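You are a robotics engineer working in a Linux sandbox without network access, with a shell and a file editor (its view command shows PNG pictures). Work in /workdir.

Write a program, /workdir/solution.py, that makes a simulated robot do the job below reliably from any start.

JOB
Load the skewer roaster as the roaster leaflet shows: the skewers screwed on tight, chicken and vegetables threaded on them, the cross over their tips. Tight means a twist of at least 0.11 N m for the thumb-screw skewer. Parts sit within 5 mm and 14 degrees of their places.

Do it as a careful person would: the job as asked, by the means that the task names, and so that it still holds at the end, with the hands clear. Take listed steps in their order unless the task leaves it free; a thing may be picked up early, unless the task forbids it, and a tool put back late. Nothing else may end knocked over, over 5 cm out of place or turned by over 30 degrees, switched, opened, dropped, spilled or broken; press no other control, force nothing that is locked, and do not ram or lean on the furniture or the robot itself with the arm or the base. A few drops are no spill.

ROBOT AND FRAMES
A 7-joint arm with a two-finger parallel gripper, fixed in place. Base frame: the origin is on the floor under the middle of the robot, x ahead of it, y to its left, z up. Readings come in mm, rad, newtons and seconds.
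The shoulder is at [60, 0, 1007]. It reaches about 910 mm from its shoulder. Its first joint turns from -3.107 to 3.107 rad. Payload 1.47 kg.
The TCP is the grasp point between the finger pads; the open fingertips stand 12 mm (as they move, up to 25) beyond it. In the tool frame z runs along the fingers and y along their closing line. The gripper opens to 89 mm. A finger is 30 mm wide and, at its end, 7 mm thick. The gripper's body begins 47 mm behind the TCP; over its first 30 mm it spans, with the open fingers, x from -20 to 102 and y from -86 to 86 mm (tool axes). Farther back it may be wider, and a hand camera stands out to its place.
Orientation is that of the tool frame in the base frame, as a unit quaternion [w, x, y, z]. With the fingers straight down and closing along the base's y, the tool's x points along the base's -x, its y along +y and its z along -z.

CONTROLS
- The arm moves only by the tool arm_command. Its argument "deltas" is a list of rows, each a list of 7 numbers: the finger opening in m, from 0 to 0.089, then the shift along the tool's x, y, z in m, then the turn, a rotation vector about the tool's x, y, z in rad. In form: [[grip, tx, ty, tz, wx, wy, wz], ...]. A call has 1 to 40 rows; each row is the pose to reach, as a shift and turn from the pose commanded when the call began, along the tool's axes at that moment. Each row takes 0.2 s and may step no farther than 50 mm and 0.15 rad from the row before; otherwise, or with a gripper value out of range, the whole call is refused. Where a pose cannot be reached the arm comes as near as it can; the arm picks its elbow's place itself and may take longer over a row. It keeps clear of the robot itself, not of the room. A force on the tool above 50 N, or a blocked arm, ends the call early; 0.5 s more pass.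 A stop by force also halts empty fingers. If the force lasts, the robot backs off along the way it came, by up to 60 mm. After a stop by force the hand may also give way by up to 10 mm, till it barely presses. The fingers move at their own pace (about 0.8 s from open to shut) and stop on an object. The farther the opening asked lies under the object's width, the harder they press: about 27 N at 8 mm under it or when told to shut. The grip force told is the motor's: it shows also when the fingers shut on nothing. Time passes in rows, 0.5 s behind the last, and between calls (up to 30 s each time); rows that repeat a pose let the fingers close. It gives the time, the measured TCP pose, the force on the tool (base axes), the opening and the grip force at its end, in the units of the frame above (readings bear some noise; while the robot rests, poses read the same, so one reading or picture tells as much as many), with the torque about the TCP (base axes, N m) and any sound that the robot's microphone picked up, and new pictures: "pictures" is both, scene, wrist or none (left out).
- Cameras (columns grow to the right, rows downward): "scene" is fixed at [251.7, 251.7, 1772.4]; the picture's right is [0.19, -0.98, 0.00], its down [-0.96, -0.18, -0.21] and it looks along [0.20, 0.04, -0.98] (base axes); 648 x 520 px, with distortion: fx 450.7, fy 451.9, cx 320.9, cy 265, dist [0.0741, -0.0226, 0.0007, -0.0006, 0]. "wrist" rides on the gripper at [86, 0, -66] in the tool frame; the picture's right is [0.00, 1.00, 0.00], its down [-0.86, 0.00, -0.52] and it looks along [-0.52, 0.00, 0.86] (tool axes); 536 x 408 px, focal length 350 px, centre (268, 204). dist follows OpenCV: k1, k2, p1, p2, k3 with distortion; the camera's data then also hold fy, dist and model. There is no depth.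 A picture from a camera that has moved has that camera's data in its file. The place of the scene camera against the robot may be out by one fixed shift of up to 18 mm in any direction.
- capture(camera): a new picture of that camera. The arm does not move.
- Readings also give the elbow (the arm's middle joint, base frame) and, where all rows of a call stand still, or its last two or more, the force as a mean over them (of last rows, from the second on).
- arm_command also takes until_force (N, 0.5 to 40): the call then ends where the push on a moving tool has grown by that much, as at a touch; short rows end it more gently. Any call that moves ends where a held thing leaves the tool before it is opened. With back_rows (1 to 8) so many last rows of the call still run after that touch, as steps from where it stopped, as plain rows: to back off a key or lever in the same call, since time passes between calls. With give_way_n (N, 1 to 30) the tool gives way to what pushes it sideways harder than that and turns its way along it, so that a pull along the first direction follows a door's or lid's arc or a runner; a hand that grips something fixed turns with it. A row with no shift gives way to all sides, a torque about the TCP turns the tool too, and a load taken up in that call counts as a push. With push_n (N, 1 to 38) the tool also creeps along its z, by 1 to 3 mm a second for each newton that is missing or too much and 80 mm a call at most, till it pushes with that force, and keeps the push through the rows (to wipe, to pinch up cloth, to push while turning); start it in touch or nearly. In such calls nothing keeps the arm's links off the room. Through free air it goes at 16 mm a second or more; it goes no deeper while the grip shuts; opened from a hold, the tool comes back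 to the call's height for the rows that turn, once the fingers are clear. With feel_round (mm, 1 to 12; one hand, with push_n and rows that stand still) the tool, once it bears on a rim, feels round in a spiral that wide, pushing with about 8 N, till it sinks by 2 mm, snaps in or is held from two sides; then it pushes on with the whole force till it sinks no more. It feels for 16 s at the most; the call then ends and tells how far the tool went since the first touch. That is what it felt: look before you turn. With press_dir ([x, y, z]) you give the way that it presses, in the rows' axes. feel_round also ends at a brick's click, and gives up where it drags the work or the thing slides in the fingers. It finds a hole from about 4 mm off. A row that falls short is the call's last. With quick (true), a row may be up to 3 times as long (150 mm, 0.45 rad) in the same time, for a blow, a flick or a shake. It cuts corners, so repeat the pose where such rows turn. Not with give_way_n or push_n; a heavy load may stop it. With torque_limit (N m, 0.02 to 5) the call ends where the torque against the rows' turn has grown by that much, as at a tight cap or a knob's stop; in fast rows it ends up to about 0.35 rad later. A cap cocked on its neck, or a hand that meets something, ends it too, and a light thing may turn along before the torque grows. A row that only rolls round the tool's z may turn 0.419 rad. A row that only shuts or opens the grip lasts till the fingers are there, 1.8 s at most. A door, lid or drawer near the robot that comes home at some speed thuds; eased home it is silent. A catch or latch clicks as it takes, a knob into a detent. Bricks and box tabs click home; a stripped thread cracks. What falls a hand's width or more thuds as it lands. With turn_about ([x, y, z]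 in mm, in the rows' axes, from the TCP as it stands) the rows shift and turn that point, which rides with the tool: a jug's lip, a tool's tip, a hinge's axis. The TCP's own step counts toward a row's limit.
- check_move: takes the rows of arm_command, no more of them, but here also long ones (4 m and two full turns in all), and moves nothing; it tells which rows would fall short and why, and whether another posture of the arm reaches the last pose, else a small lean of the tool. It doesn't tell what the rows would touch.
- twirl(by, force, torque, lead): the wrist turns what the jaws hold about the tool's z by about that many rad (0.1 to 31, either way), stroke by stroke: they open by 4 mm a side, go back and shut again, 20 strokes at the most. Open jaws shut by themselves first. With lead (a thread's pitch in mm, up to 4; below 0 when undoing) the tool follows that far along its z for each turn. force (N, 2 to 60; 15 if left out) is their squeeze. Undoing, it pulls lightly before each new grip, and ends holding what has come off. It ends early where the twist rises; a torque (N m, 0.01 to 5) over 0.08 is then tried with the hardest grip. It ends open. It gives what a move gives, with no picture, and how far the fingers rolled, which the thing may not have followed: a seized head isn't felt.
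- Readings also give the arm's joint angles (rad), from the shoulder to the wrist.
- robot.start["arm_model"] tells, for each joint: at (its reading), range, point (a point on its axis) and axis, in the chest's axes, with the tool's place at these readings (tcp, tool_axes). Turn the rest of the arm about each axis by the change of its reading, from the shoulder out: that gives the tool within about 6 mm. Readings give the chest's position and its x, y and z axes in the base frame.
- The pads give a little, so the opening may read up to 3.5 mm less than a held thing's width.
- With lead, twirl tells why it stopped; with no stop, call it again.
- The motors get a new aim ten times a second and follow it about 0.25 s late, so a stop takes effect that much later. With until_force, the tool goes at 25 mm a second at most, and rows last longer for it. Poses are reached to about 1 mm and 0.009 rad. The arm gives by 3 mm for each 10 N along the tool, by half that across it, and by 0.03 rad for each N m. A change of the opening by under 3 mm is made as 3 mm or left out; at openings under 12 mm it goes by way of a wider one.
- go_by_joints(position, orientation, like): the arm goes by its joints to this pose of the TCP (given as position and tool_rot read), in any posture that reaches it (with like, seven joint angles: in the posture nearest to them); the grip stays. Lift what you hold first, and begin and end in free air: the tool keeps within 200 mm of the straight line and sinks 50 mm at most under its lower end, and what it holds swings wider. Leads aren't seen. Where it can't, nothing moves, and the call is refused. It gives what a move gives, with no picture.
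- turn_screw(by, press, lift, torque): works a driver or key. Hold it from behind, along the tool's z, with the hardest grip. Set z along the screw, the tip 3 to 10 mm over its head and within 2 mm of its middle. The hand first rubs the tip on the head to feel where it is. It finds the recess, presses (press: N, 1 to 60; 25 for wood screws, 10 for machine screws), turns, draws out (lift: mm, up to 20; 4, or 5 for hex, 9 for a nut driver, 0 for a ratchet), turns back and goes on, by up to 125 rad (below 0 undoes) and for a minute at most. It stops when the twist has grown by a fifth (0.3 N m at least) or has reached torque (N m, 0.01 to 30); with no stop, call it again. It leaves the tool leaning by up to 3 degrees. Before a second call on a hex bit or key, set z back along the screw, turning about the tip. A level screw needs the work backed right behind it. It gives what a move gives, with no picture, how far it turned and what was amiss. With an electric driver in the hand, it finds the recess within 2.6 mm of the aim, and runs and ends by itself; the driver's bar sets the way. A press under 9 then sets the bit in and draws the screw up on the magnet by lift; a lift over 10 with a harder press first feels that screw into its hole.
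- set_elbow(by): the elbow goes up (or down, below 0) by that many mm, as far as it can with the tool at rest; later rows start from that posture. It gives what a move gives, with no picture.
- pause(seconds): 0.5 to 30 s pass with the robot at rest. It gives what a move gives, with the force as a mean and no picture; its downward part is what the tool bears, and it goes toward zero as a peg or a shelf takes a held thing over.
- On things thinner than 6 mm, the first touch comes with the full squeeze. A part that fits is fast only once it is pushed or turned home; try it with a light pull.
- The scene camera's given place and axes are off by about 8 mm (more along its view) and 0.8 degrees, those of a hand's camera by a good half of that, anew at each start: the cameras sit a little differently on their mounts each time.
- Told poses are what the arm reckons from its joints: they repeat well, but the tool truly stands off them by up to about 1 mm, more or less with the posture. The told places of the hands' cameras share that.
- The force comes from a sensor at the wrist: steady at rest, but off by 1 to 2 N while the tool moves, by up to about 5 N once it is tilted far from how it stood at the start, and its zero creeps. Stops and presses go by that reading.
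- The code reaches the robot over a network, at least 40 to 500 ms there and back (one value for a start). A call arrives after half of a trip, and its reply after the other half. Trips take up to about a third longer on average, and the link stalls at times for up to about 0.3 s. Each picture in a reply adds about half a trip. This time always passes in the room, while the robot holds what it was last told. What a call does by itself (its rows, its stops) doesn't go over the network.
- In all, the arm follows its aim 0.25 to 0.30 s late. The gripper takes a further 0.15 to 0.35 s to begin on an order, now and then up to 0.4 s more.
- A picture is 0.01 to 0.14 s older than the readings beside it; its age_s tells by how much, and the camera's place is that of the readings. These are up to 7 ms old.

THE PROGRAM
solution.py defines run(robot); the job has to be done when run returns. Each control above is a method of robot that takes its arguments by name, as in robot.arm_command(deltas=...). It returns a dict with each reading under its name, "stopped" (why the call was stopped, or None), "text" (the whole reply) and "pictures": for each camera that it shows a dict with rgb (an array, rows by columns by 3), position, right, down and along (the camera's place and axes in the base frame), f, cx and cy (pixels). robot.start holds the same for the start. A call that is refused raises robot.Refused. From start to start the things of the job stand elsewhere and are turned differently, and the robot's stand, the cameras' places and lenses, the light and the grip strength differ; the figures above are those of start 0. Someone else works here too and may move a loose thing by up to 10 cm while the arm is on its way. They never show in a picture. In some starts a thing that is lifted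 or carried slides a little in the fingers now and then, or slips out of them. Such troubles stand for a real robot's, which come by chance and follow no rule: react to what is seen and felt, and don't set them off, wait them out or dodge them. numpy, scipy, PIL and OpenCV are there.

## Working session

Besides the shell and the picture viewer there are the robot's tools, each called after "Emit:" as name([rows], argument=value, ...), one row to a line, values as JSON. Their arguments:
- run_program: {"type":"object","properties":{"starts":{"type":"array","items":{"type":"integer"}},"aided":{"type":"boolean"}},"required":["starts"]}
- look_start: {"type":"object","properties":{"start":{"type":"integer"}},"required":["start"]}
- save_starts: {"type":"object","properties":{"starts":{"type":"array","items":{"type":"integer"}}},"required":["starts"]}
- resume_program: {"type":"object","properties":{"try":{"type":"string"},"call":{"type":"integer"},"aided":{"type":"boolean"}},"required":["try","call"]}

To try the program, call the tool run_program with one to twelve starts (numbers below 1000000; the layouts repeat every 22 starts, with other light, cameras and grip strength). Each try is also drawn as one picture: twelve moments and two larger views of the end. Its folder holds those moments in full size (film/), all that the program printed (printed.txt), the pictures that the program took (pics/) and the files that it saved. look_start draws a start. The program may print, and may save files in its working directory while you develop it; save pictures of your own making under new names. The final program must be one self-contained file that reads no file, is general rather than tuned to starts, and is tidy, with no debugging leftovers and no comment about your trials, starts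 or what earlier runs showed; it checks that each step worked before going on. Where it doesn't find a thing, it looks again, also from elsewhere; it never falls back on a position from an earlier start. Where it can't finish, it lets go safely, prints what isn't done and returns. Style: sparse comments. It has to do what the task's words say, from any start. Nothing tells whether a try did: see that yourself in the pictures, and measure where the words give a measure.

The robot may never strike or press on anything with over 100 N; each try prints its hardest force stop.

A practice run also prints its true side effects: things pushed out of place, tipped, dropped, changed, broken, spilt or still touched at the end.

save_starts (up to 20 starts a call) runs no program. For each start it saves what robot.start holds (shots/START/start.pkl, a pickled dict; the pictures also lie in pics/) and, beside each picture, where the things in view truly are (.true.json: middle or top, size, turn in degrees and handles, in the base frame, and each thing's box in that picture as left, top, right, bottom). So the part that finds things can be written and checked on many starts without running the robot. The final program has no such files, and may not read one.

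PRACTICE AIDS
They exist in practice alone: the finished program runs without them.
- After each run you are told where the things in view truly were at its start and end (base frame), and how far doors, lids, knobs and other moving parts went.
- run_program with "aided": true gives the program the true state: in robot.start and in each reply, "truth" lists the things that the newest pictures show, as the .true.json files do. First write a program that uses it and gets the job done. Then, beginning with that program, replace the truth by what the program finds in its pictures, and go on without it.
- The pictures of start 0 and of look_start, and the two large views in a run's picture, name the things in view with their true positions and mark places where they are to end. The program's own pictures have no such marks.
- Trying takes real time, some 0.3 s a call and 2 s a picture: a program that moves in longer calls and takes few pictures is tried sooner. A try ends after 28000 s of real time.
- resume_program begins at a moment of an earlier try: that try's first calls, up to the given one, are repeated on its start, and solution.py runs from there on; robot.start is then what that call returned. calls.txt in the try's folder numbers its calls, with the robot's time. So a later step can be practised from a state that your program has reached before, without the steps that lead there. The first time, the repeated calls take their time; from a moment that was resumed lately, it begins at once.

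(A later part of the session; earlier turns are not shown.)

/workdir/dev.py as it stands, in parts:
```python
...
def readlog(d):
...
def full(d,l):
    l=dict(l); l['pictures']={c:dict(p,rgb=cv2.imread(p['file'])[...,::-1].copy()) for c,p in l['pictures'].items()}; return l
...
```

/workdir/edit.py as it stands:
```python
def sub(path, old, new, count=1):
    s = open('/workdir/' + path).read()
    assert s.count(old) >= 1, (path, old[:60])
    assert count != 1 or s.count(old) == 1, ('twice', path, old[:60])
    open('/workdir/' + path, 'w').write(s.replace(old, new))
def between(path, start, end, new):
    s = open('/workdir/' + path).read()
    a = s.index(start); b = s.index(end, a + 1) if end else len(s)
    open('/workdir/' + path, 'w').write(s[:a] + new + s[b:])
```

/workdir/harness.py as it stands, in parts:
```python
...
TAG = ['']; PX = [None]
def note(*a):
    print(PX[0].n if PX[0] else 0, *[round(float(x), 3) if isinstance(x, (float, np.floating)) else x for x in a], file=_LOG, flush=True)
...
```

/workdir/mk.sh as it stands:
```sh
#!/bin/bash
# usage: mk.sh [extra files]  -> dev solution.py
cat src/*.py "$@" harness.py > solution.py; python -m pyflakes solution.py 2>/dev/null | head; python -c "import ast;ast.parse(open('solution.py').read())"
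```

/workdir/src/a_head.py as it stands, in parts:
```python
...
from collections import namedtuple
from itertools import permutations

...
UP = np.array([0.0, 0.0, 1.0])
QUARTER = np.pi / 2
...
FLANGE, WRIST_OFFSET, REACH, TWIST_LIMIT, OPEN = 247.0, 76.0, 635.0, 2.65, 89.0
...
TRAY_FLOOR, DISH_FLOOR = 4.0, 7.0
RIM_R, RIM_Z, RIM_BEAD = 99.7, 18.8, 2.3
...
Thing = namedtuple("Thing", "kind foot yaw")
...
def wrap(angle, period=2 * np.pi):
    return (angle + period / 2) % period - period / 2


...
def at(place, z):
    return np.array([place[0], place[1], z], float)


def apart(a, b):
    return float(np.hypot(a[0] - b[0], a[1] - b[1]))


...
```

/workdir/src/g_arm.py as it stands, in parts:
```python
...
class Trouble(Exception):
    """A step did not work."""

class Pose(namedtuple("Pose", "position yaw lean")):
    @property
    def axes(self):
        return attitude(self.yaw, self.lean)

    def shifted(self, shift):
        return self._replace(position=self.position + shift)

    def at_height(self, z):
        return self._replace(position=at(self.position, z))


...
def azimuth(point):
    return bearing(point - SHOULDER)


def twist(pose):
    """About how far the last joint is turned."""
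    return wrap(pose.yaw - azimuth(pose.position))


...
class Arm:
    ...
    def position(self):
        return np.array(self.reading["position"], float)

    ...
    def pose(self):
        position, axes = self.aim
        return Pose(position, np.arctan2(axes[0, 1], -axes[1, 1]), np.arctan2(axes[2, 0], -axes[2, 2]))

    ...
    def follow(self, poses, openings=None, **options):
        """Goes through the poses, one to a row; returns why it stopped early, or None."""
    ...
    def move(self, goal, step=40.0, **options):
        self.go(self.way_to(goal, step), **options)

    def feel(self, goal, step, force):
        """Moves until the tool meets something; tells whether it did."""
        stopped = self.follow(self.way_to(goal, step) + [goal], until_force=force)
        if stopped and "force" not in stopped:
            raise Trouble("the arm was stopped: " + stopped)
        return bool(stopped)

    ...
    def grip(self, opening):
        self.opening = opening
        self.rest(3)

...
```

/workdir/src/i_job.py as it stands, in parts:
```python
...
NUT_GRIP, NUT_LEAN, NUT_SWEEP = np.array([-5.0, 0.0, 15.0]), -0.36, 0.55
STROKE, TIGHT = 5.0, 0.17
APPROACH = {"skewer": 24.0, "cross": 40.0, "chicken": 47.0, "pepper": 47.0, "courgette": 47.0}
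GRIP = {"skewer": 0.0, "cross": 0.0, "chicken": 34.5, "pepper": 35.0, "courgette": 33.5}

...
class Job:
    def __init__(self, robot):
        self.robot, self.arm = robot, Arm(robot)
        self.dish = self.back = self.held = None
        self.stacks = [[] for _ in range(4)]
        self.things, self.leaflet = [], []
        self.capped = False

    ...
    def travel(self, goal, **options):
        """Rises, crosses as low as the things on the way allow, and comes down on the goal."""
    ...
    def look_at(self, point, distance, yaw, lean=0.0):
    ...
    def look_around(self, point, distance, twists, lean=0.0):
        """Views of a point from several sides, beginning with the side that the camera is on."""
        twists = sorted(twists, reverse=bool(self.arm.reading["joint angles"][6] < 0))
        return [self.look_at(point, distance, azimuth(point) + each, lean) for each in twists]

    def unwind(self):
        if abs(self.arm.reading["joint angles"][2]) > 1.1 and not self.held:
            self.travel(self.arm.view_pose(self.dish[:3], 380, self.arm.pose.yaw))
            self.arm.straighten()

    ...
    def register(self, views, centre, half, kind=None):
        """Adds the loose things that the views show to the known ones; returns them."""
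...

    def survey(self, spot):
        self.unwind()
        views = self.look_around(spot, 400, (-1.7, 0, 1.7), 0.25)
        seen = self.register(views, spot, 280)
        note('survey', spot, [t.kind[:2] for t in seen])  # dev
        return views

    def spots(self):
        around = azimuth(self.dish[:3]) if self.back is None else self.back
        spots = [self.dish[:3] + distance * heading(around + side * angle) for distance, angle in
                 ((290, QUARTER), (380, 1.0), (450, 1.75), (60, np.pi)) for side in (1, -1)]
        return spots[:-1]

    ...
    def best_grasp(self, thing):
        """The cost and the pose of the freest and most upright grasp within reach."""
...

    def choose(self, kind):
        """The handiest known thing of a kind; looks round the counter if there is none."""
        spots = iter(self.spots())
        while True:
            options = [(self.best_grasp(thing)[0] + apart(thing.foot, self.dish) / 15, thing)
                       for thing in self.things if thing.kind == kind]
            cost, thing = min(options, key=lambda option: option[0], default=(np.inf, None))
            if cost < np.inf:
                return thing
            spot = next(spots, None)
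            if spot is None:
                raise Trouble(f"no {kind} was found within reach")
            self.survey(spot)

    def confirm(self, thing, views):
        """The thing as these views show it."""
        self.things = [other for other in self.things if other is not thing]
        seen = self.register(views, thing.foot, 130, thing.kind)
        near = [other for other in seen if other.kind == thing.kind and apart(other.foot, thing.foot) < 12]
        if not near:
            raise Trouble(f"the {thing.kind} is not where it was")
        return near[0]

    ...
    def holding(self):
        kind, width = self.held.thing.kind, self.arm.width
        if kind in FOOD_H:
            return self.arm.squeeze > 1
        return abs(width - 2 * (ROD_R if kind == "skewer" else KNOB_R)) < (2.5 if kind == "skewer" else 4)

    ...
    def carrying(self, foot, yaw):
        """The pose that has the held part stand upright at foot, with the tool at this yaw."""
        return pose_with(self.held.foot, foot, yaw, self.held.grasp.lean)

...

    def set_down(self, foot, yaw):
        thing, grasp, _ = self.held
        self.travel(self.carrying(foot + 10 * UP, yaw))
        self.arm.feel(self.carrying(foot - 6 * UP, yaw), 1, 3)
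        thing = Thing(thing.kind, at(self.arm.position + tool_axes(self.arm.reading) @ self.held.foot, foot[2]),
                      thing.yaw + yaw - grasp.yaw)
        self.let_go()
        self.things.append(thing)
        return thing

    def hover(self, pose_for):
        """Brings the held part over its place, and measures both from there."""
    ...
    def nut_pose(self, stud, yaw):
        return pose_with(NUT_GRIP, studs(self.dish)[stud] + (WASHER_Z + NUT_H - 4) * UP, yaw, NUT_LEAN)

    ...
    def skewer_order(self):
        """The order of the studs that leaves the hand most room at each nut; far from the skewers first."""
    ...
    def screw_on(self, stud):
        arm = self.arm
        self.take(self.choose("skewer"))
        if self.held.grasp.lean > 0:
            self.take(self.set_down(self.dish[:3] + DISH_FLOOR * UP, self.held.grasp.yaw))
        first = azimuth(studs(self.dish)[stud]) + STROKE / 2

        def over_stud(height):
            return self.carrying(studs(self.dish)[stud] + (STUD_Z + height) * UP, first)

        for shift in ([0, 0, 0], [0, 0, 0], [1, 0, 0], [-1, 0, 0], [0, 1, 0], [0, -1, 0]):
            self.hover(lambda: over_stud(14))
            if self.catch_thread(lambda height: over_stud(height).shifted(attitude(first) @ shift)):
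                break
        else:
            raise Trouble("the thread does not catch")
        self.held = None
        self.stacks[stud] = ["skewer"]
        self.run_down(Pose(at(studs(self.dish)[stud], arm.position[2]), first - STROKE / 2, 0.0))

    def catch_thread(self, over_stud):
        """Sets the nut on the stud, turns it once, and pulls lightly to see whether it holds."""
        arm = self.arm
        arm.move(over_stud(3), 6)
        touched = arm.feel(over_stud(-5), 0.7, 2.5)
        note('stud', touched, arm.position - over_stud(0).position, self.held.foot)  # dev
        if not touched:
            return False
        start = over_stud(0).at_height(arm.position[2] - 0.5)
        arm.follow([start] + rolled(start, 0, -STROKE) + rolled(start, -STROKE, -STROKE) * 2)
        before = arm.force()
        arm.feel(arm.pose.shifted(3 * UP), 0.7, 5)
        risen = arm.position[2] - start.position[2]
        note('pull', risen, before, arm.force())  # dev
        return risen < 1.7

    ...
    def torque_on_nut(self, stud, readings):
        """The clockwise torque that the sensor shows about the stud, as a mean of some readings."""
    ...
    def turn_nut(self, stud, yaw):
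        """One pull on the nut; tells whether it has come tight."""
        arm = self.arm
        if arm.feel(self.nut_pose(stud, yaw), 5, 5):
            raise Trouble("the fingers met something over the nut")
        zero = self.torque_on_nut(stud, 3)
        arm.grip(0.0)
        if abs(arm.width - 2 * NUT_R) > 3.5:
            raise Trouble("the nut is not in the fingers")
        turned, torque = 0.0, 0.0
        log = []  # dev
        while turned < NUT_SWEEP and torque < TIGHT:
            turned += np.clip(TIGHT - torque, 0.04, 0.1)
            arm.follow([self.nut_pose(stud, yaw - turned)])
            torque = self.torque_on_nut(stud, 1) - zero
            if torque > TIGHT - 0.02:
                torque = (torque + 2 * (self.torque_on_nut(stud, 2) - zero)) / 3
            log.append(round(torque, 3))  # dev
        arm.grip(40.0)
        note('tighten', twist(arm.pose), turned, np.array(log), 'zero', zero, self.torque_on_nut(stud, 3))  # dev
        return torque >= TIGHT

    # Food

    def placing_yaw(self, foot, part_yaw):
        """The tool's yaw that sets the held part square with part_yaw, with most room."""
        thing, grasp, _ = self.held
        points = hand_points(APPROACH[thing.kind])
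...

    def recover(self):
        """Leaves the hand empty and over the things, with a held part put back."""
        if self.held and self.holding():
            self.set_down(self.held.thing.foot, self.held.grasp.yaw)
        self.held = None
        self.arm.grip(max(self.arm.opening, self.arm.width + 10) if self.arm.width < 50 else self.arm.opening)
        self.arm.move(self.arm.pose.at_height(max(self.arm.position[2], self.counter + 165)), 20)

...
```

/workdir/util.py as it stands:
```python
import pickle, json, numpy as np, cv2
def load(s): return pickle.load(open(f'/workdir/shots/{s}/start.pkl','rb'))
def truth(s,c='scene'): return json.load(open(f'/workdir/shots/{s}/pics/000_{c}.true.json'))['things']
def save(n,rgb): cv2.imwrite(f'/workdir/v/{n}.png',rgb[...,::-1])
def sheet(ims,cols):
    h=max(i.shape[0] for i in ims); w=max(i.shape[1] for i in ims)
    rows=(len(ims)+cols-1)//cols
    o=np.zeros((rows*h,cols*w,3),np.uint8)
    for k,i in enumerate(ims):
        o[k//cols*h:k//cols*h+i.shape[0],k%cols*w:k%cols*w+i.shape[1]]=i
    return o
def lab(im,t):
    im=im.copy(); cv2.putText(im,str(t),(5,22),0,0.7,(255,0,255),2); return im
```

View /workdir/v/a.png

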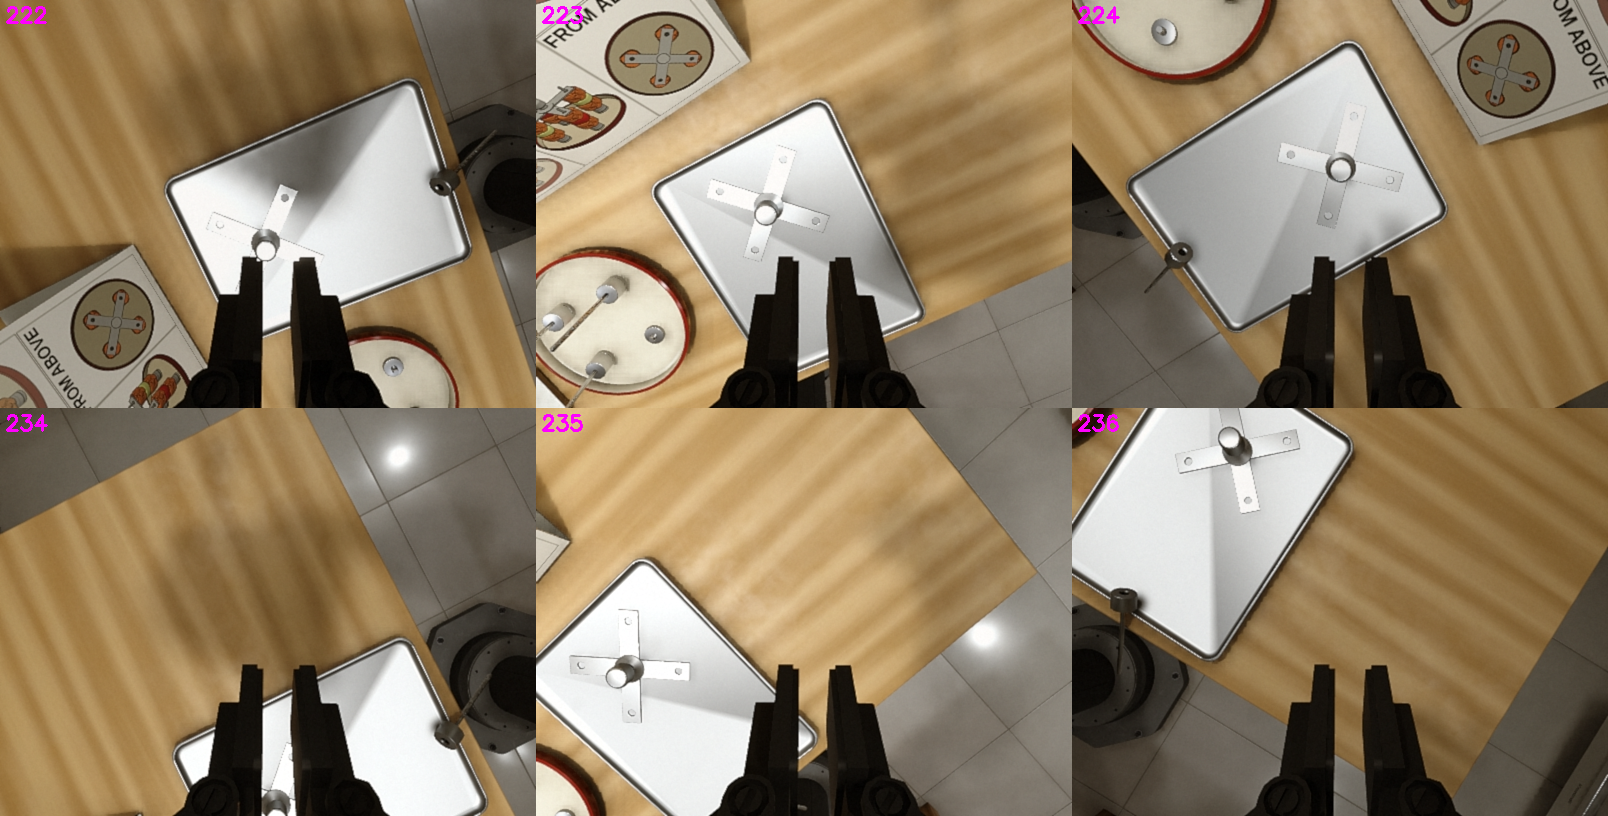

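```bash
cd /workdir && for r in 015_start0 016_start13 016_start18 016_start2; do echo $r; grep -A12 "== thread" runs/$r/log.txt | grep -E "== thread|^[0-9]+ grip|in hand 0" | awk '/== thread/{k=$5} / grip [0-9]/ && $2=="grip"{g=$3" "$4} /in hand 0/{for(i=1;i<NF;i++) if($i=="grip") print k,g,"->",$(i+1),$(i+2)}' | tr '\n' ';'; echo; done; python - <<'E'
from dev import *
L=readlog('016_start2')
for l in L[325:331]:
    print(l['n'],l['call'],l['kw'],l['time'],l['gripper_width'],l['grip_force'],l['position'],l['stopped'])
E
```

```text
015_start0

016_start13
chicken 36.8 5.5 -> 36.8 5.0;chicken 36.8 6.2 -> 36.8 6.1;chicken 36.8 5.8 -> 36.8 5.0;chicken 36.8 5.7 -> 36.8 6.4;courgette 36.0 6.9 -> 36.0 7.0;pepper 37.2 5.5 -> 37.2 5.1;courgette 36.0 5.2 -> 36.0 4.8;pepper 37.2 4.9 -> 37.2 5.8;chicken 36.8 5.3 -> 36.8 5.7;chicken 36.8 4.9 -> 36.8 4.7;chicken 36.8 4.9 -> 36.8 4.3;chicken 36.8 6.4 -> 36.8 6.0;
016_start18
chicken 36.7 4.3 -> 36.7 4.9;chicken 36.7 5.2 -> 36.7 5.2;chicken 36.7 4.6 -> 36.7 4.3;chicken 36.7 5.5 -> 36.7 5.0;pepper 37.1 5.7 -> 37.1 5.8;courgette 35.1 3.6 -> 35.1 4.1;pepper 37.1 5.0 -> 37.1 5.2;courgette 36.3 8.0 -> 36.3 8.6;chicken 36.7 6.1 -> 36.7 5.2;chicken 36.7 6.6 -> 36.7 5.9;chicken 36.7 5.7 -> 36.7 5.4;chicken 36.7 6.5 -> 36.7 6.0;
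016_start2
chicken 36.7 7.1 -> 36.7 7.5;chicken 36.7 7.0 -> 36.7 7.4;chicken 36.7 8.0 -> 36.7 7.5;chicken 36.7 8.6 -> 36.7 8.7;
325 arm_command {'deltas': ([0.047, -0.01752034682906463, -0.0001524587770656551, 0.04117410437038222, 0.0, 0.0, -0.7008163879331877], 8), 'pictures': 'wrist'} 869.0 46.4 0.1 [459.0, 337.9, 814.6] None
326 arm_command {'deltas': ([0.047, -2.311065297466565e-05, -3.9033473021986635e-05, 0.0448327444998614, 0.0, 0.0, 0.0], 10), 'until_force': 5} 871.9 46.4 0.0 [458.8, 338.7, 770.5] None
327 arm_command {'deltas': ([0.0335, 0.0, 0.0, 0.0, 0.0, 0.0, 0.0], 3)} 874.8 33.1 23.5 [458.7, 338.6, 770.6] None
328 arm_command {'deltas': ([0.0335, 0.0, 0.0, -0.008, 0.0, 0.0, 0.0], 5), 'pictures': 'wrist'} 875.7 34.4 7.0 [458.8, 338.8, 772.3] stopped in row 1: the held thing left the tool; the commanded pose is now the measured one
329 arm_command {'deltas': ([0.0335, -0.000163513961452573, 2.9023544791600195e-05, -0.008299293404669367, -0.0011884914790393137, -0.002566217546440335, 0.00528849030964022], 6)} 877.4 41.2 1.2 [459.1, 338.4, 781.5] stopped in row 5: the held thing left the tool; the commanded pose is now the measured one
```

```bash
cd /workdir && python - <<'E'
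from dev import *
d='016_start2'
L=readlog(d)
ims=[lab(full(d,l)['pictures']['wrist']['rgb'],l['n']) for l in L if 'wrist' in l['pictures'] and l['n']>=325]
import glob
fs=sorted(glob.glob(f'runs/{d}/film/*')); print(fs)
ims+=[cv2.imread(f)[...,::-1] for f in fs if 'wrist' in f][-1:]
save('a',sheet(ims,3))
for l in L[325:]:
    print(l['n'],l['force'],l['torque'],[t for t in l.get('truth') or [] if 'courg' in t['name']])
print(L[327]['text']); print(L[329]['text'])
E
```

```text
['runs/016_start2/film/00_0s.png', 'runs/016_start2/film/01_32s.png', 'runs/016_start2/film/02_84s.png', 'runs/016_start2/film/03_117s.png', 'runs/016_start2/film/04_148s.png', 'runs/016_start2/film/05_213s.png', 'runs/016_start2/film/06_274s.png', 'runs/016_start2/film/07_382s.png', 'runs/016_start2/film/08_478s.png', 'runs/016_start2/film/09_597s.png', 'runs/016_start2/film/10_821s.png', 'runs/016_start2/film/11_877s.png']
325 [-0.5, -0.2, -0.7] [0.0, -0.08, -0.01] [{'name': 'courgette round', 'centre': [458.0, 338.0, 752.0], 'size': [38.0, 38.0, 16.0], 'yaw': -25.0, 'tilt': 0, 'foot_top_z': [744.0, 760.0]}, {'name': 'courgette round', 'centre': [409.0, 288.0, 752.0], 'size': [38.0, 38.0, 16.0], 'yaw': -5.0, 'tilt': 0, 'foot_top_z': [744.0, 760.0]}]
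326 [-0.5, -0.1, -0.8] [-0.01, -0.08, 0.0] [{'name': 'courgette round', 'centre': [458.0, 338.0, 752.0], 'size': [38.0, 38.0, 16.0], 'yaw': -25.0, 'tilt': 0, 'foot_top_z': [744.0, 760.0]}, {'name': 'courgette round', 'centre': [409.0, 288.0, 752.0], 'size': [38.0, 38.0, 16.0], 'yaw': -5.0, 'tilt': 0, 'foot_top_z': [744.0, 760.0]}]
327 [-0.7, -0.4, -0.6] [0.05, -0.12, -0.01] [{'name': 'courgette round', 'centre': [458.0, 338.0, 752.0], 'size': [38.0, 38.0, 16.0], 'yaw': -26.0, 'tilt': 0, 'foot_top_z': [744.0, 760.0]}, {'name': 'courgette round', 'centre': [409.0, 288.0, 752.0], 'size': [38.0, 38.0, 16.0], 'yaw': -5.0, 'tilt': 0, 'foot_top_z': [744.0, 760.0]}]
328 [-0.4, -0.1, -0.4] [0.01, -0.08, -0.02] [{'name': 'courgette round', 'centre': [459.0, 339.0, 753.0], 'size': [38.0, 38.0, 16.0], 'yaw': -27.0, 'tilt': 0, 'foot_top_z': [745.0, 761.0]}, {'name': 'courgette round', 'centre': [409.0, 288.0, 752.0], 'size': [38.0, 38.0, 16.0], 'yaw': -5.0, 'tilt': 0, 'foot_top_z': [744.0, 760.0]}]
329 [-0.4, 0.2, -0.5] [-0.04, -0.06, 0.0] [{'name': 'courgette round', 'centre': [459.0, 340.0, 752.0], 'size': [38.0, 38.0, 16.0], 'yaw': -30.0, 'tilt': 0, 'foot_top_z': [744.0, 760.0]}, {'name': 'courgette round', 'centre': [409.0, 288.0, 752.0], 'size': [38.0, 38.0, 16.0], 'yaw': -5.0, 'tilt': 0, 'foot_top_z': [744.0, 760.0]}]
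time: 874.8
position: [458.7, 338.6, 770.6]
tool_rot: [-0.001, 0.938, 0.347, 0.0]
force: [-0.7, -0.4, -0.6]
mean force: [-0.76, -0.3, -0.58]
torque: [0.05, -0.12, -0.01]
gripper_width: 33.1
grip_force: 23.5
joint angles: [0.646, 0.469, 0.059, 2.028, -0.042, 0.646, 0.023]
elbow: [201.0, 110.0, 1245.0]
joints allow a turn about the tool's z of: [3.665, -3.665]
chest position: [0.0, -0.0, 1006.9]
chest axes: [[1.0, 0.0, 0.0], [0.0, 1.0, 0.0], [0.0, 0.0, 1.0]]
time: 877.4
position: [459.1, 338.4, 781.5]
tool_rot: [-0.001, 0.939, 0.344, 0.001]
force: [-0.4, 0.2, -0.5]
torque: [-0.04, -0.06, 0.0]
gripper_width: 41.2
grip_force: 1.2
joint angles: [0.642, 0.447, 0.063, 2.026, -0.042, 0.668, 0.03]
elbow: [197.1, 107.0, 1249.0]
joints allow a turn about the tool's z of: [3.665, -3.665]
chest position: [0.0, -0.0, 1006.9]
chest axes: [[1.0, 0.0, 0.0], [0.0, 1.0, 0.0], [0.0, 0.0, 1.0]]
stopped in row 5: the held thing left the tool; the commanded pose is now the measured one
```

View /workdir/v/a.png

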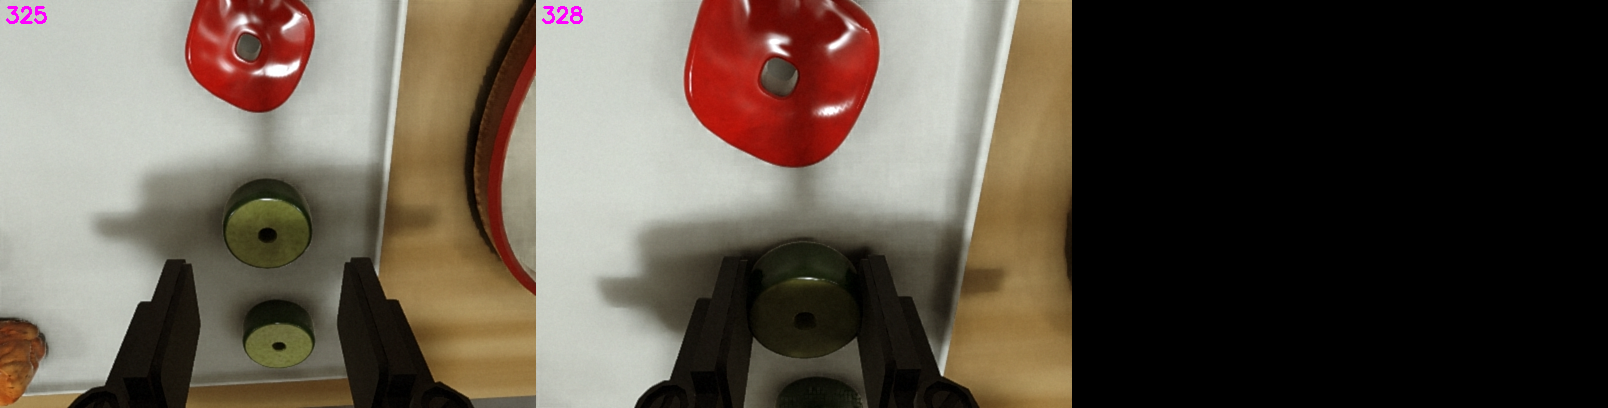

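```bash
cd /workdir && python - <<'E'
from edit import *
J='src/i_job.py'
sub(J,'"courgette": 33.5}','"courgette": 32.5}')
sub(J,'STROKE, TIGHT = 5.0, 0.17','STROKE, TIGHT = 5.0, 0.15')
sub(J,'''        self.dish = self.back = self.held = None
''','''        self.dish = self.back = self.held = self.dropped = None
''')
between(J,'    def survey(self, spot):','    def spots(self):','''    def survey(self, spot, distance=400, lean=0.25):
        self.unwind()
        self.arm.opening = OPEN
        views = self.look_around(spot, distance, (-1.7, 0, 1.7), lean)
        seen = self.register(views, spot, 0.7 * distance)
        note('survey', spot, [t.kind[:2] for t in seen])  # dev
        return views

''')
between(J,'    def choose(self, kind):','    def confirm(self','''    def choose(self, kind):
        """The handiest known thing of a kind; looks round the counter if there is none."""
        if self.dropped:
            self.survey(self.dropped.foot, 330, 0.1)
            self.look_at(self.dropped.foot, 330, self.arm.pose.yaw, 0.5)
            note('DROPPED', self.dropped, [t for t in getattr(PX[0], 'truth', []) if self.dropped.kind in t['name'] and (apart(t['centre'], self.dropped.foot) < 60 or t['tilt'] > 5)])  # dev
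            self.dropped = None
        spots = iter(self.spots())
        while True:
            options = [(self.best_grasp(thing)[0] + apart(thing.foot, self.dish) / 15
                        - 1000 * (apart(thing.foot, self.dish) < RIM_R), thing)
                       for thing in self.things if thing.kind == kind]
            cost, thing = min(options, key=lambda option: option[0], default=(np.inf, None))
            if cost < np.inf:
                return thing
            spot = next(spots, None)
            if spot is None:
                raise Hopeless(f"no {kind} was found within reach")
            self.survey(spot)

''')
sub('src/g_arm.py','''class Pose(named''','''class Hopeless(Trouble):
    """A step cannot work."""


class Pose(named''')
between(J,'''        for shift in ([0, 0, 0], [0, 0, 0]''','        self.held = None\n        self.stacks[stud] = ["skewer"]','''        self.hover(lambda: over_stud(14))
        for _ in range(2):
            if self.catch_thread(over_stud):
                break
            lying = self.held.foot
            self.hover(lambda: over_stud(14))
            if np.linalg.norm(self.held.foot - lying) > 1.5:
                raise Trouble("the skewer has shifted in the fingers")
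        else:
            raise Trouble("the thread does not catch")
''')
sub(J,'''        if not touched:
            return False
        start = over_stud(0)''','''        if not touched:
            raise Trouble("the nut does not meet the stud")
        start = over_stud(0)''')
between(J,'''        turned, torque = 0.0, 0.0''','    # Food','''        turned, torque = 0.0, 0.0
        log = []  # dev
        while turned < NUT_SWEEP - 0.1 and torque < TIGHT:
            turned += np.clip(TIGHT + 0.02 - torque, 0.04, 0.1)
            arm.follow([self.nut_pose(stud, yaw - turned)])
            torque = self.torque_on_nut(stud, 1) - zero
            if torque > TIGHT - 0.02:
                torque = (torque + 2 * (self.torque_on_nut(stud, 2) - zero)) / 3
            log.append(round(torque, 3))  # dev
        if torque >= TIGHT:
            arm.follow([self.nut_pose(stud, yaw - turned - 0.08)] * 2)
            log.append(round(self.torque_on_nut(stud, 2) - zero, 3))  # dev
        arm.grip(40.0)
        creep = max(self.torque_on_nut(stud, 3) - zero, 0)
        note('tighten', twist(arm.pose), turned, np.array(log), 'zero', zero, 'creep', creep)  # dev
        return torque >= TIGHT and torque - creep >= TIGHT - 0.025

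''')
between(J,'    def recover(self):','','''    def put_back(self):
        """Sets a held skewer down in the middle of the dish, anything else where it came from."""
        thing, grasp, _ = self.held
        if thing.kind == "skewer":
            self.set_down(self.dish[:3] + DISH_FLOOR * UP, azimuth(self.dish[:3]))
        else:
            self.set_down(thing.foot, grasp.yaw)

    def recover(self):
        """Leaves the hand empty and over the things."""
        arm = self.arm
        for _ in range(2):
            if self.held and self.holding():
                with suppress(Trouble):
                    self.put_back()
        if self.held:
            self.dropped = Thing(self.held.thing.kind, at(arm.position, self.counter), 0.0)
            self.held = None
        if arm.opening < arm.width + 4:
            arm.grip(min(arm.width + 10, OPEN))
        for _ in range(2):
            with suppress(Trouble):
                return arm.move(arm.pose.at_height(max(arm.position[2], self.counter + 175)), 20)

    def attempt(self, step, *arguments):
        for tries_left in range(7, -1, -1):
            try:
                TAG[0] = step.__name__; note('==', step.__name__, *arguments)  # dev
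                return step(*arguments)
            except Trouble as trouble:
                note('TROUBLE', trouble)  # dev
                self.recover()
                if isinstance(trouble, Hopeless) or not tries_left:
                    raise

    def find_everything(self):
        self.attempt(self.find_dish)
        self.attempt(self.take_stock)

    def fit_skewers(self):
        for stud in self.skewer_order():
            self.attempt(self.screw_on, stud)
            self.attempt(self.tighten, stud)

    def thread_chicken(self):
        for stud in range(4):
            self.attempt(self.thread, stud, "chicken")

    def thread_vegetables(self):
        front_right = int(round(wrap(self.back - 1.5 * QUARTER - self.dish[3]) / QUARTER))
        for stud in range(4):
            self.attempt(self.thread, stud, "courgette" if (stud - front_right) % 2 else "pepper")

    def fit_cross(self):
        self.attempt(self.cap)


def run(robot):
    job = Job(robot)
    steps = [("finding the parts", job.find_everything), ("the skewers", job.fit_skewers),
             ("the first chicken", job.thread_chicken), ("the vegetables", job.thread_vegetables),
             ("the second chicken", job.thread_chicken), ("the cross", job.fit_cross)]
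    for index, (_, step) in enumerate(steps):
        try:
            step()
        except Trouble as trouble:
            print(f"Stopped, since {trouble}. Not done: {', '.join(name for name, _ in steps[index:])}.")
            return
    print("The roaster is loaded.")
''')
sub('src/a_head.py','from itertools','from contextlib import suppress\nfrom itertools')
sub(J,'''    def set_down(self, foot, yaw):
        thing, grasp, _ = self.held
        self.travel(self.carrying(foot + 10 * UP, yaw))
        self.arm.feel(self.carrying(foot - 6 * UP, yaw), 1, 3)
''','''    def set_down(self, foot, yaw):
        thing, grasp, _ = self.held
        self.travel(self.carrying(foot + 16 * UP, yaw))
        self.arm.feel(self.carrying(foot - 14 * UP, yaw), 1, 3)
''')
E
./mk.sh
```

```text
(no output)
```

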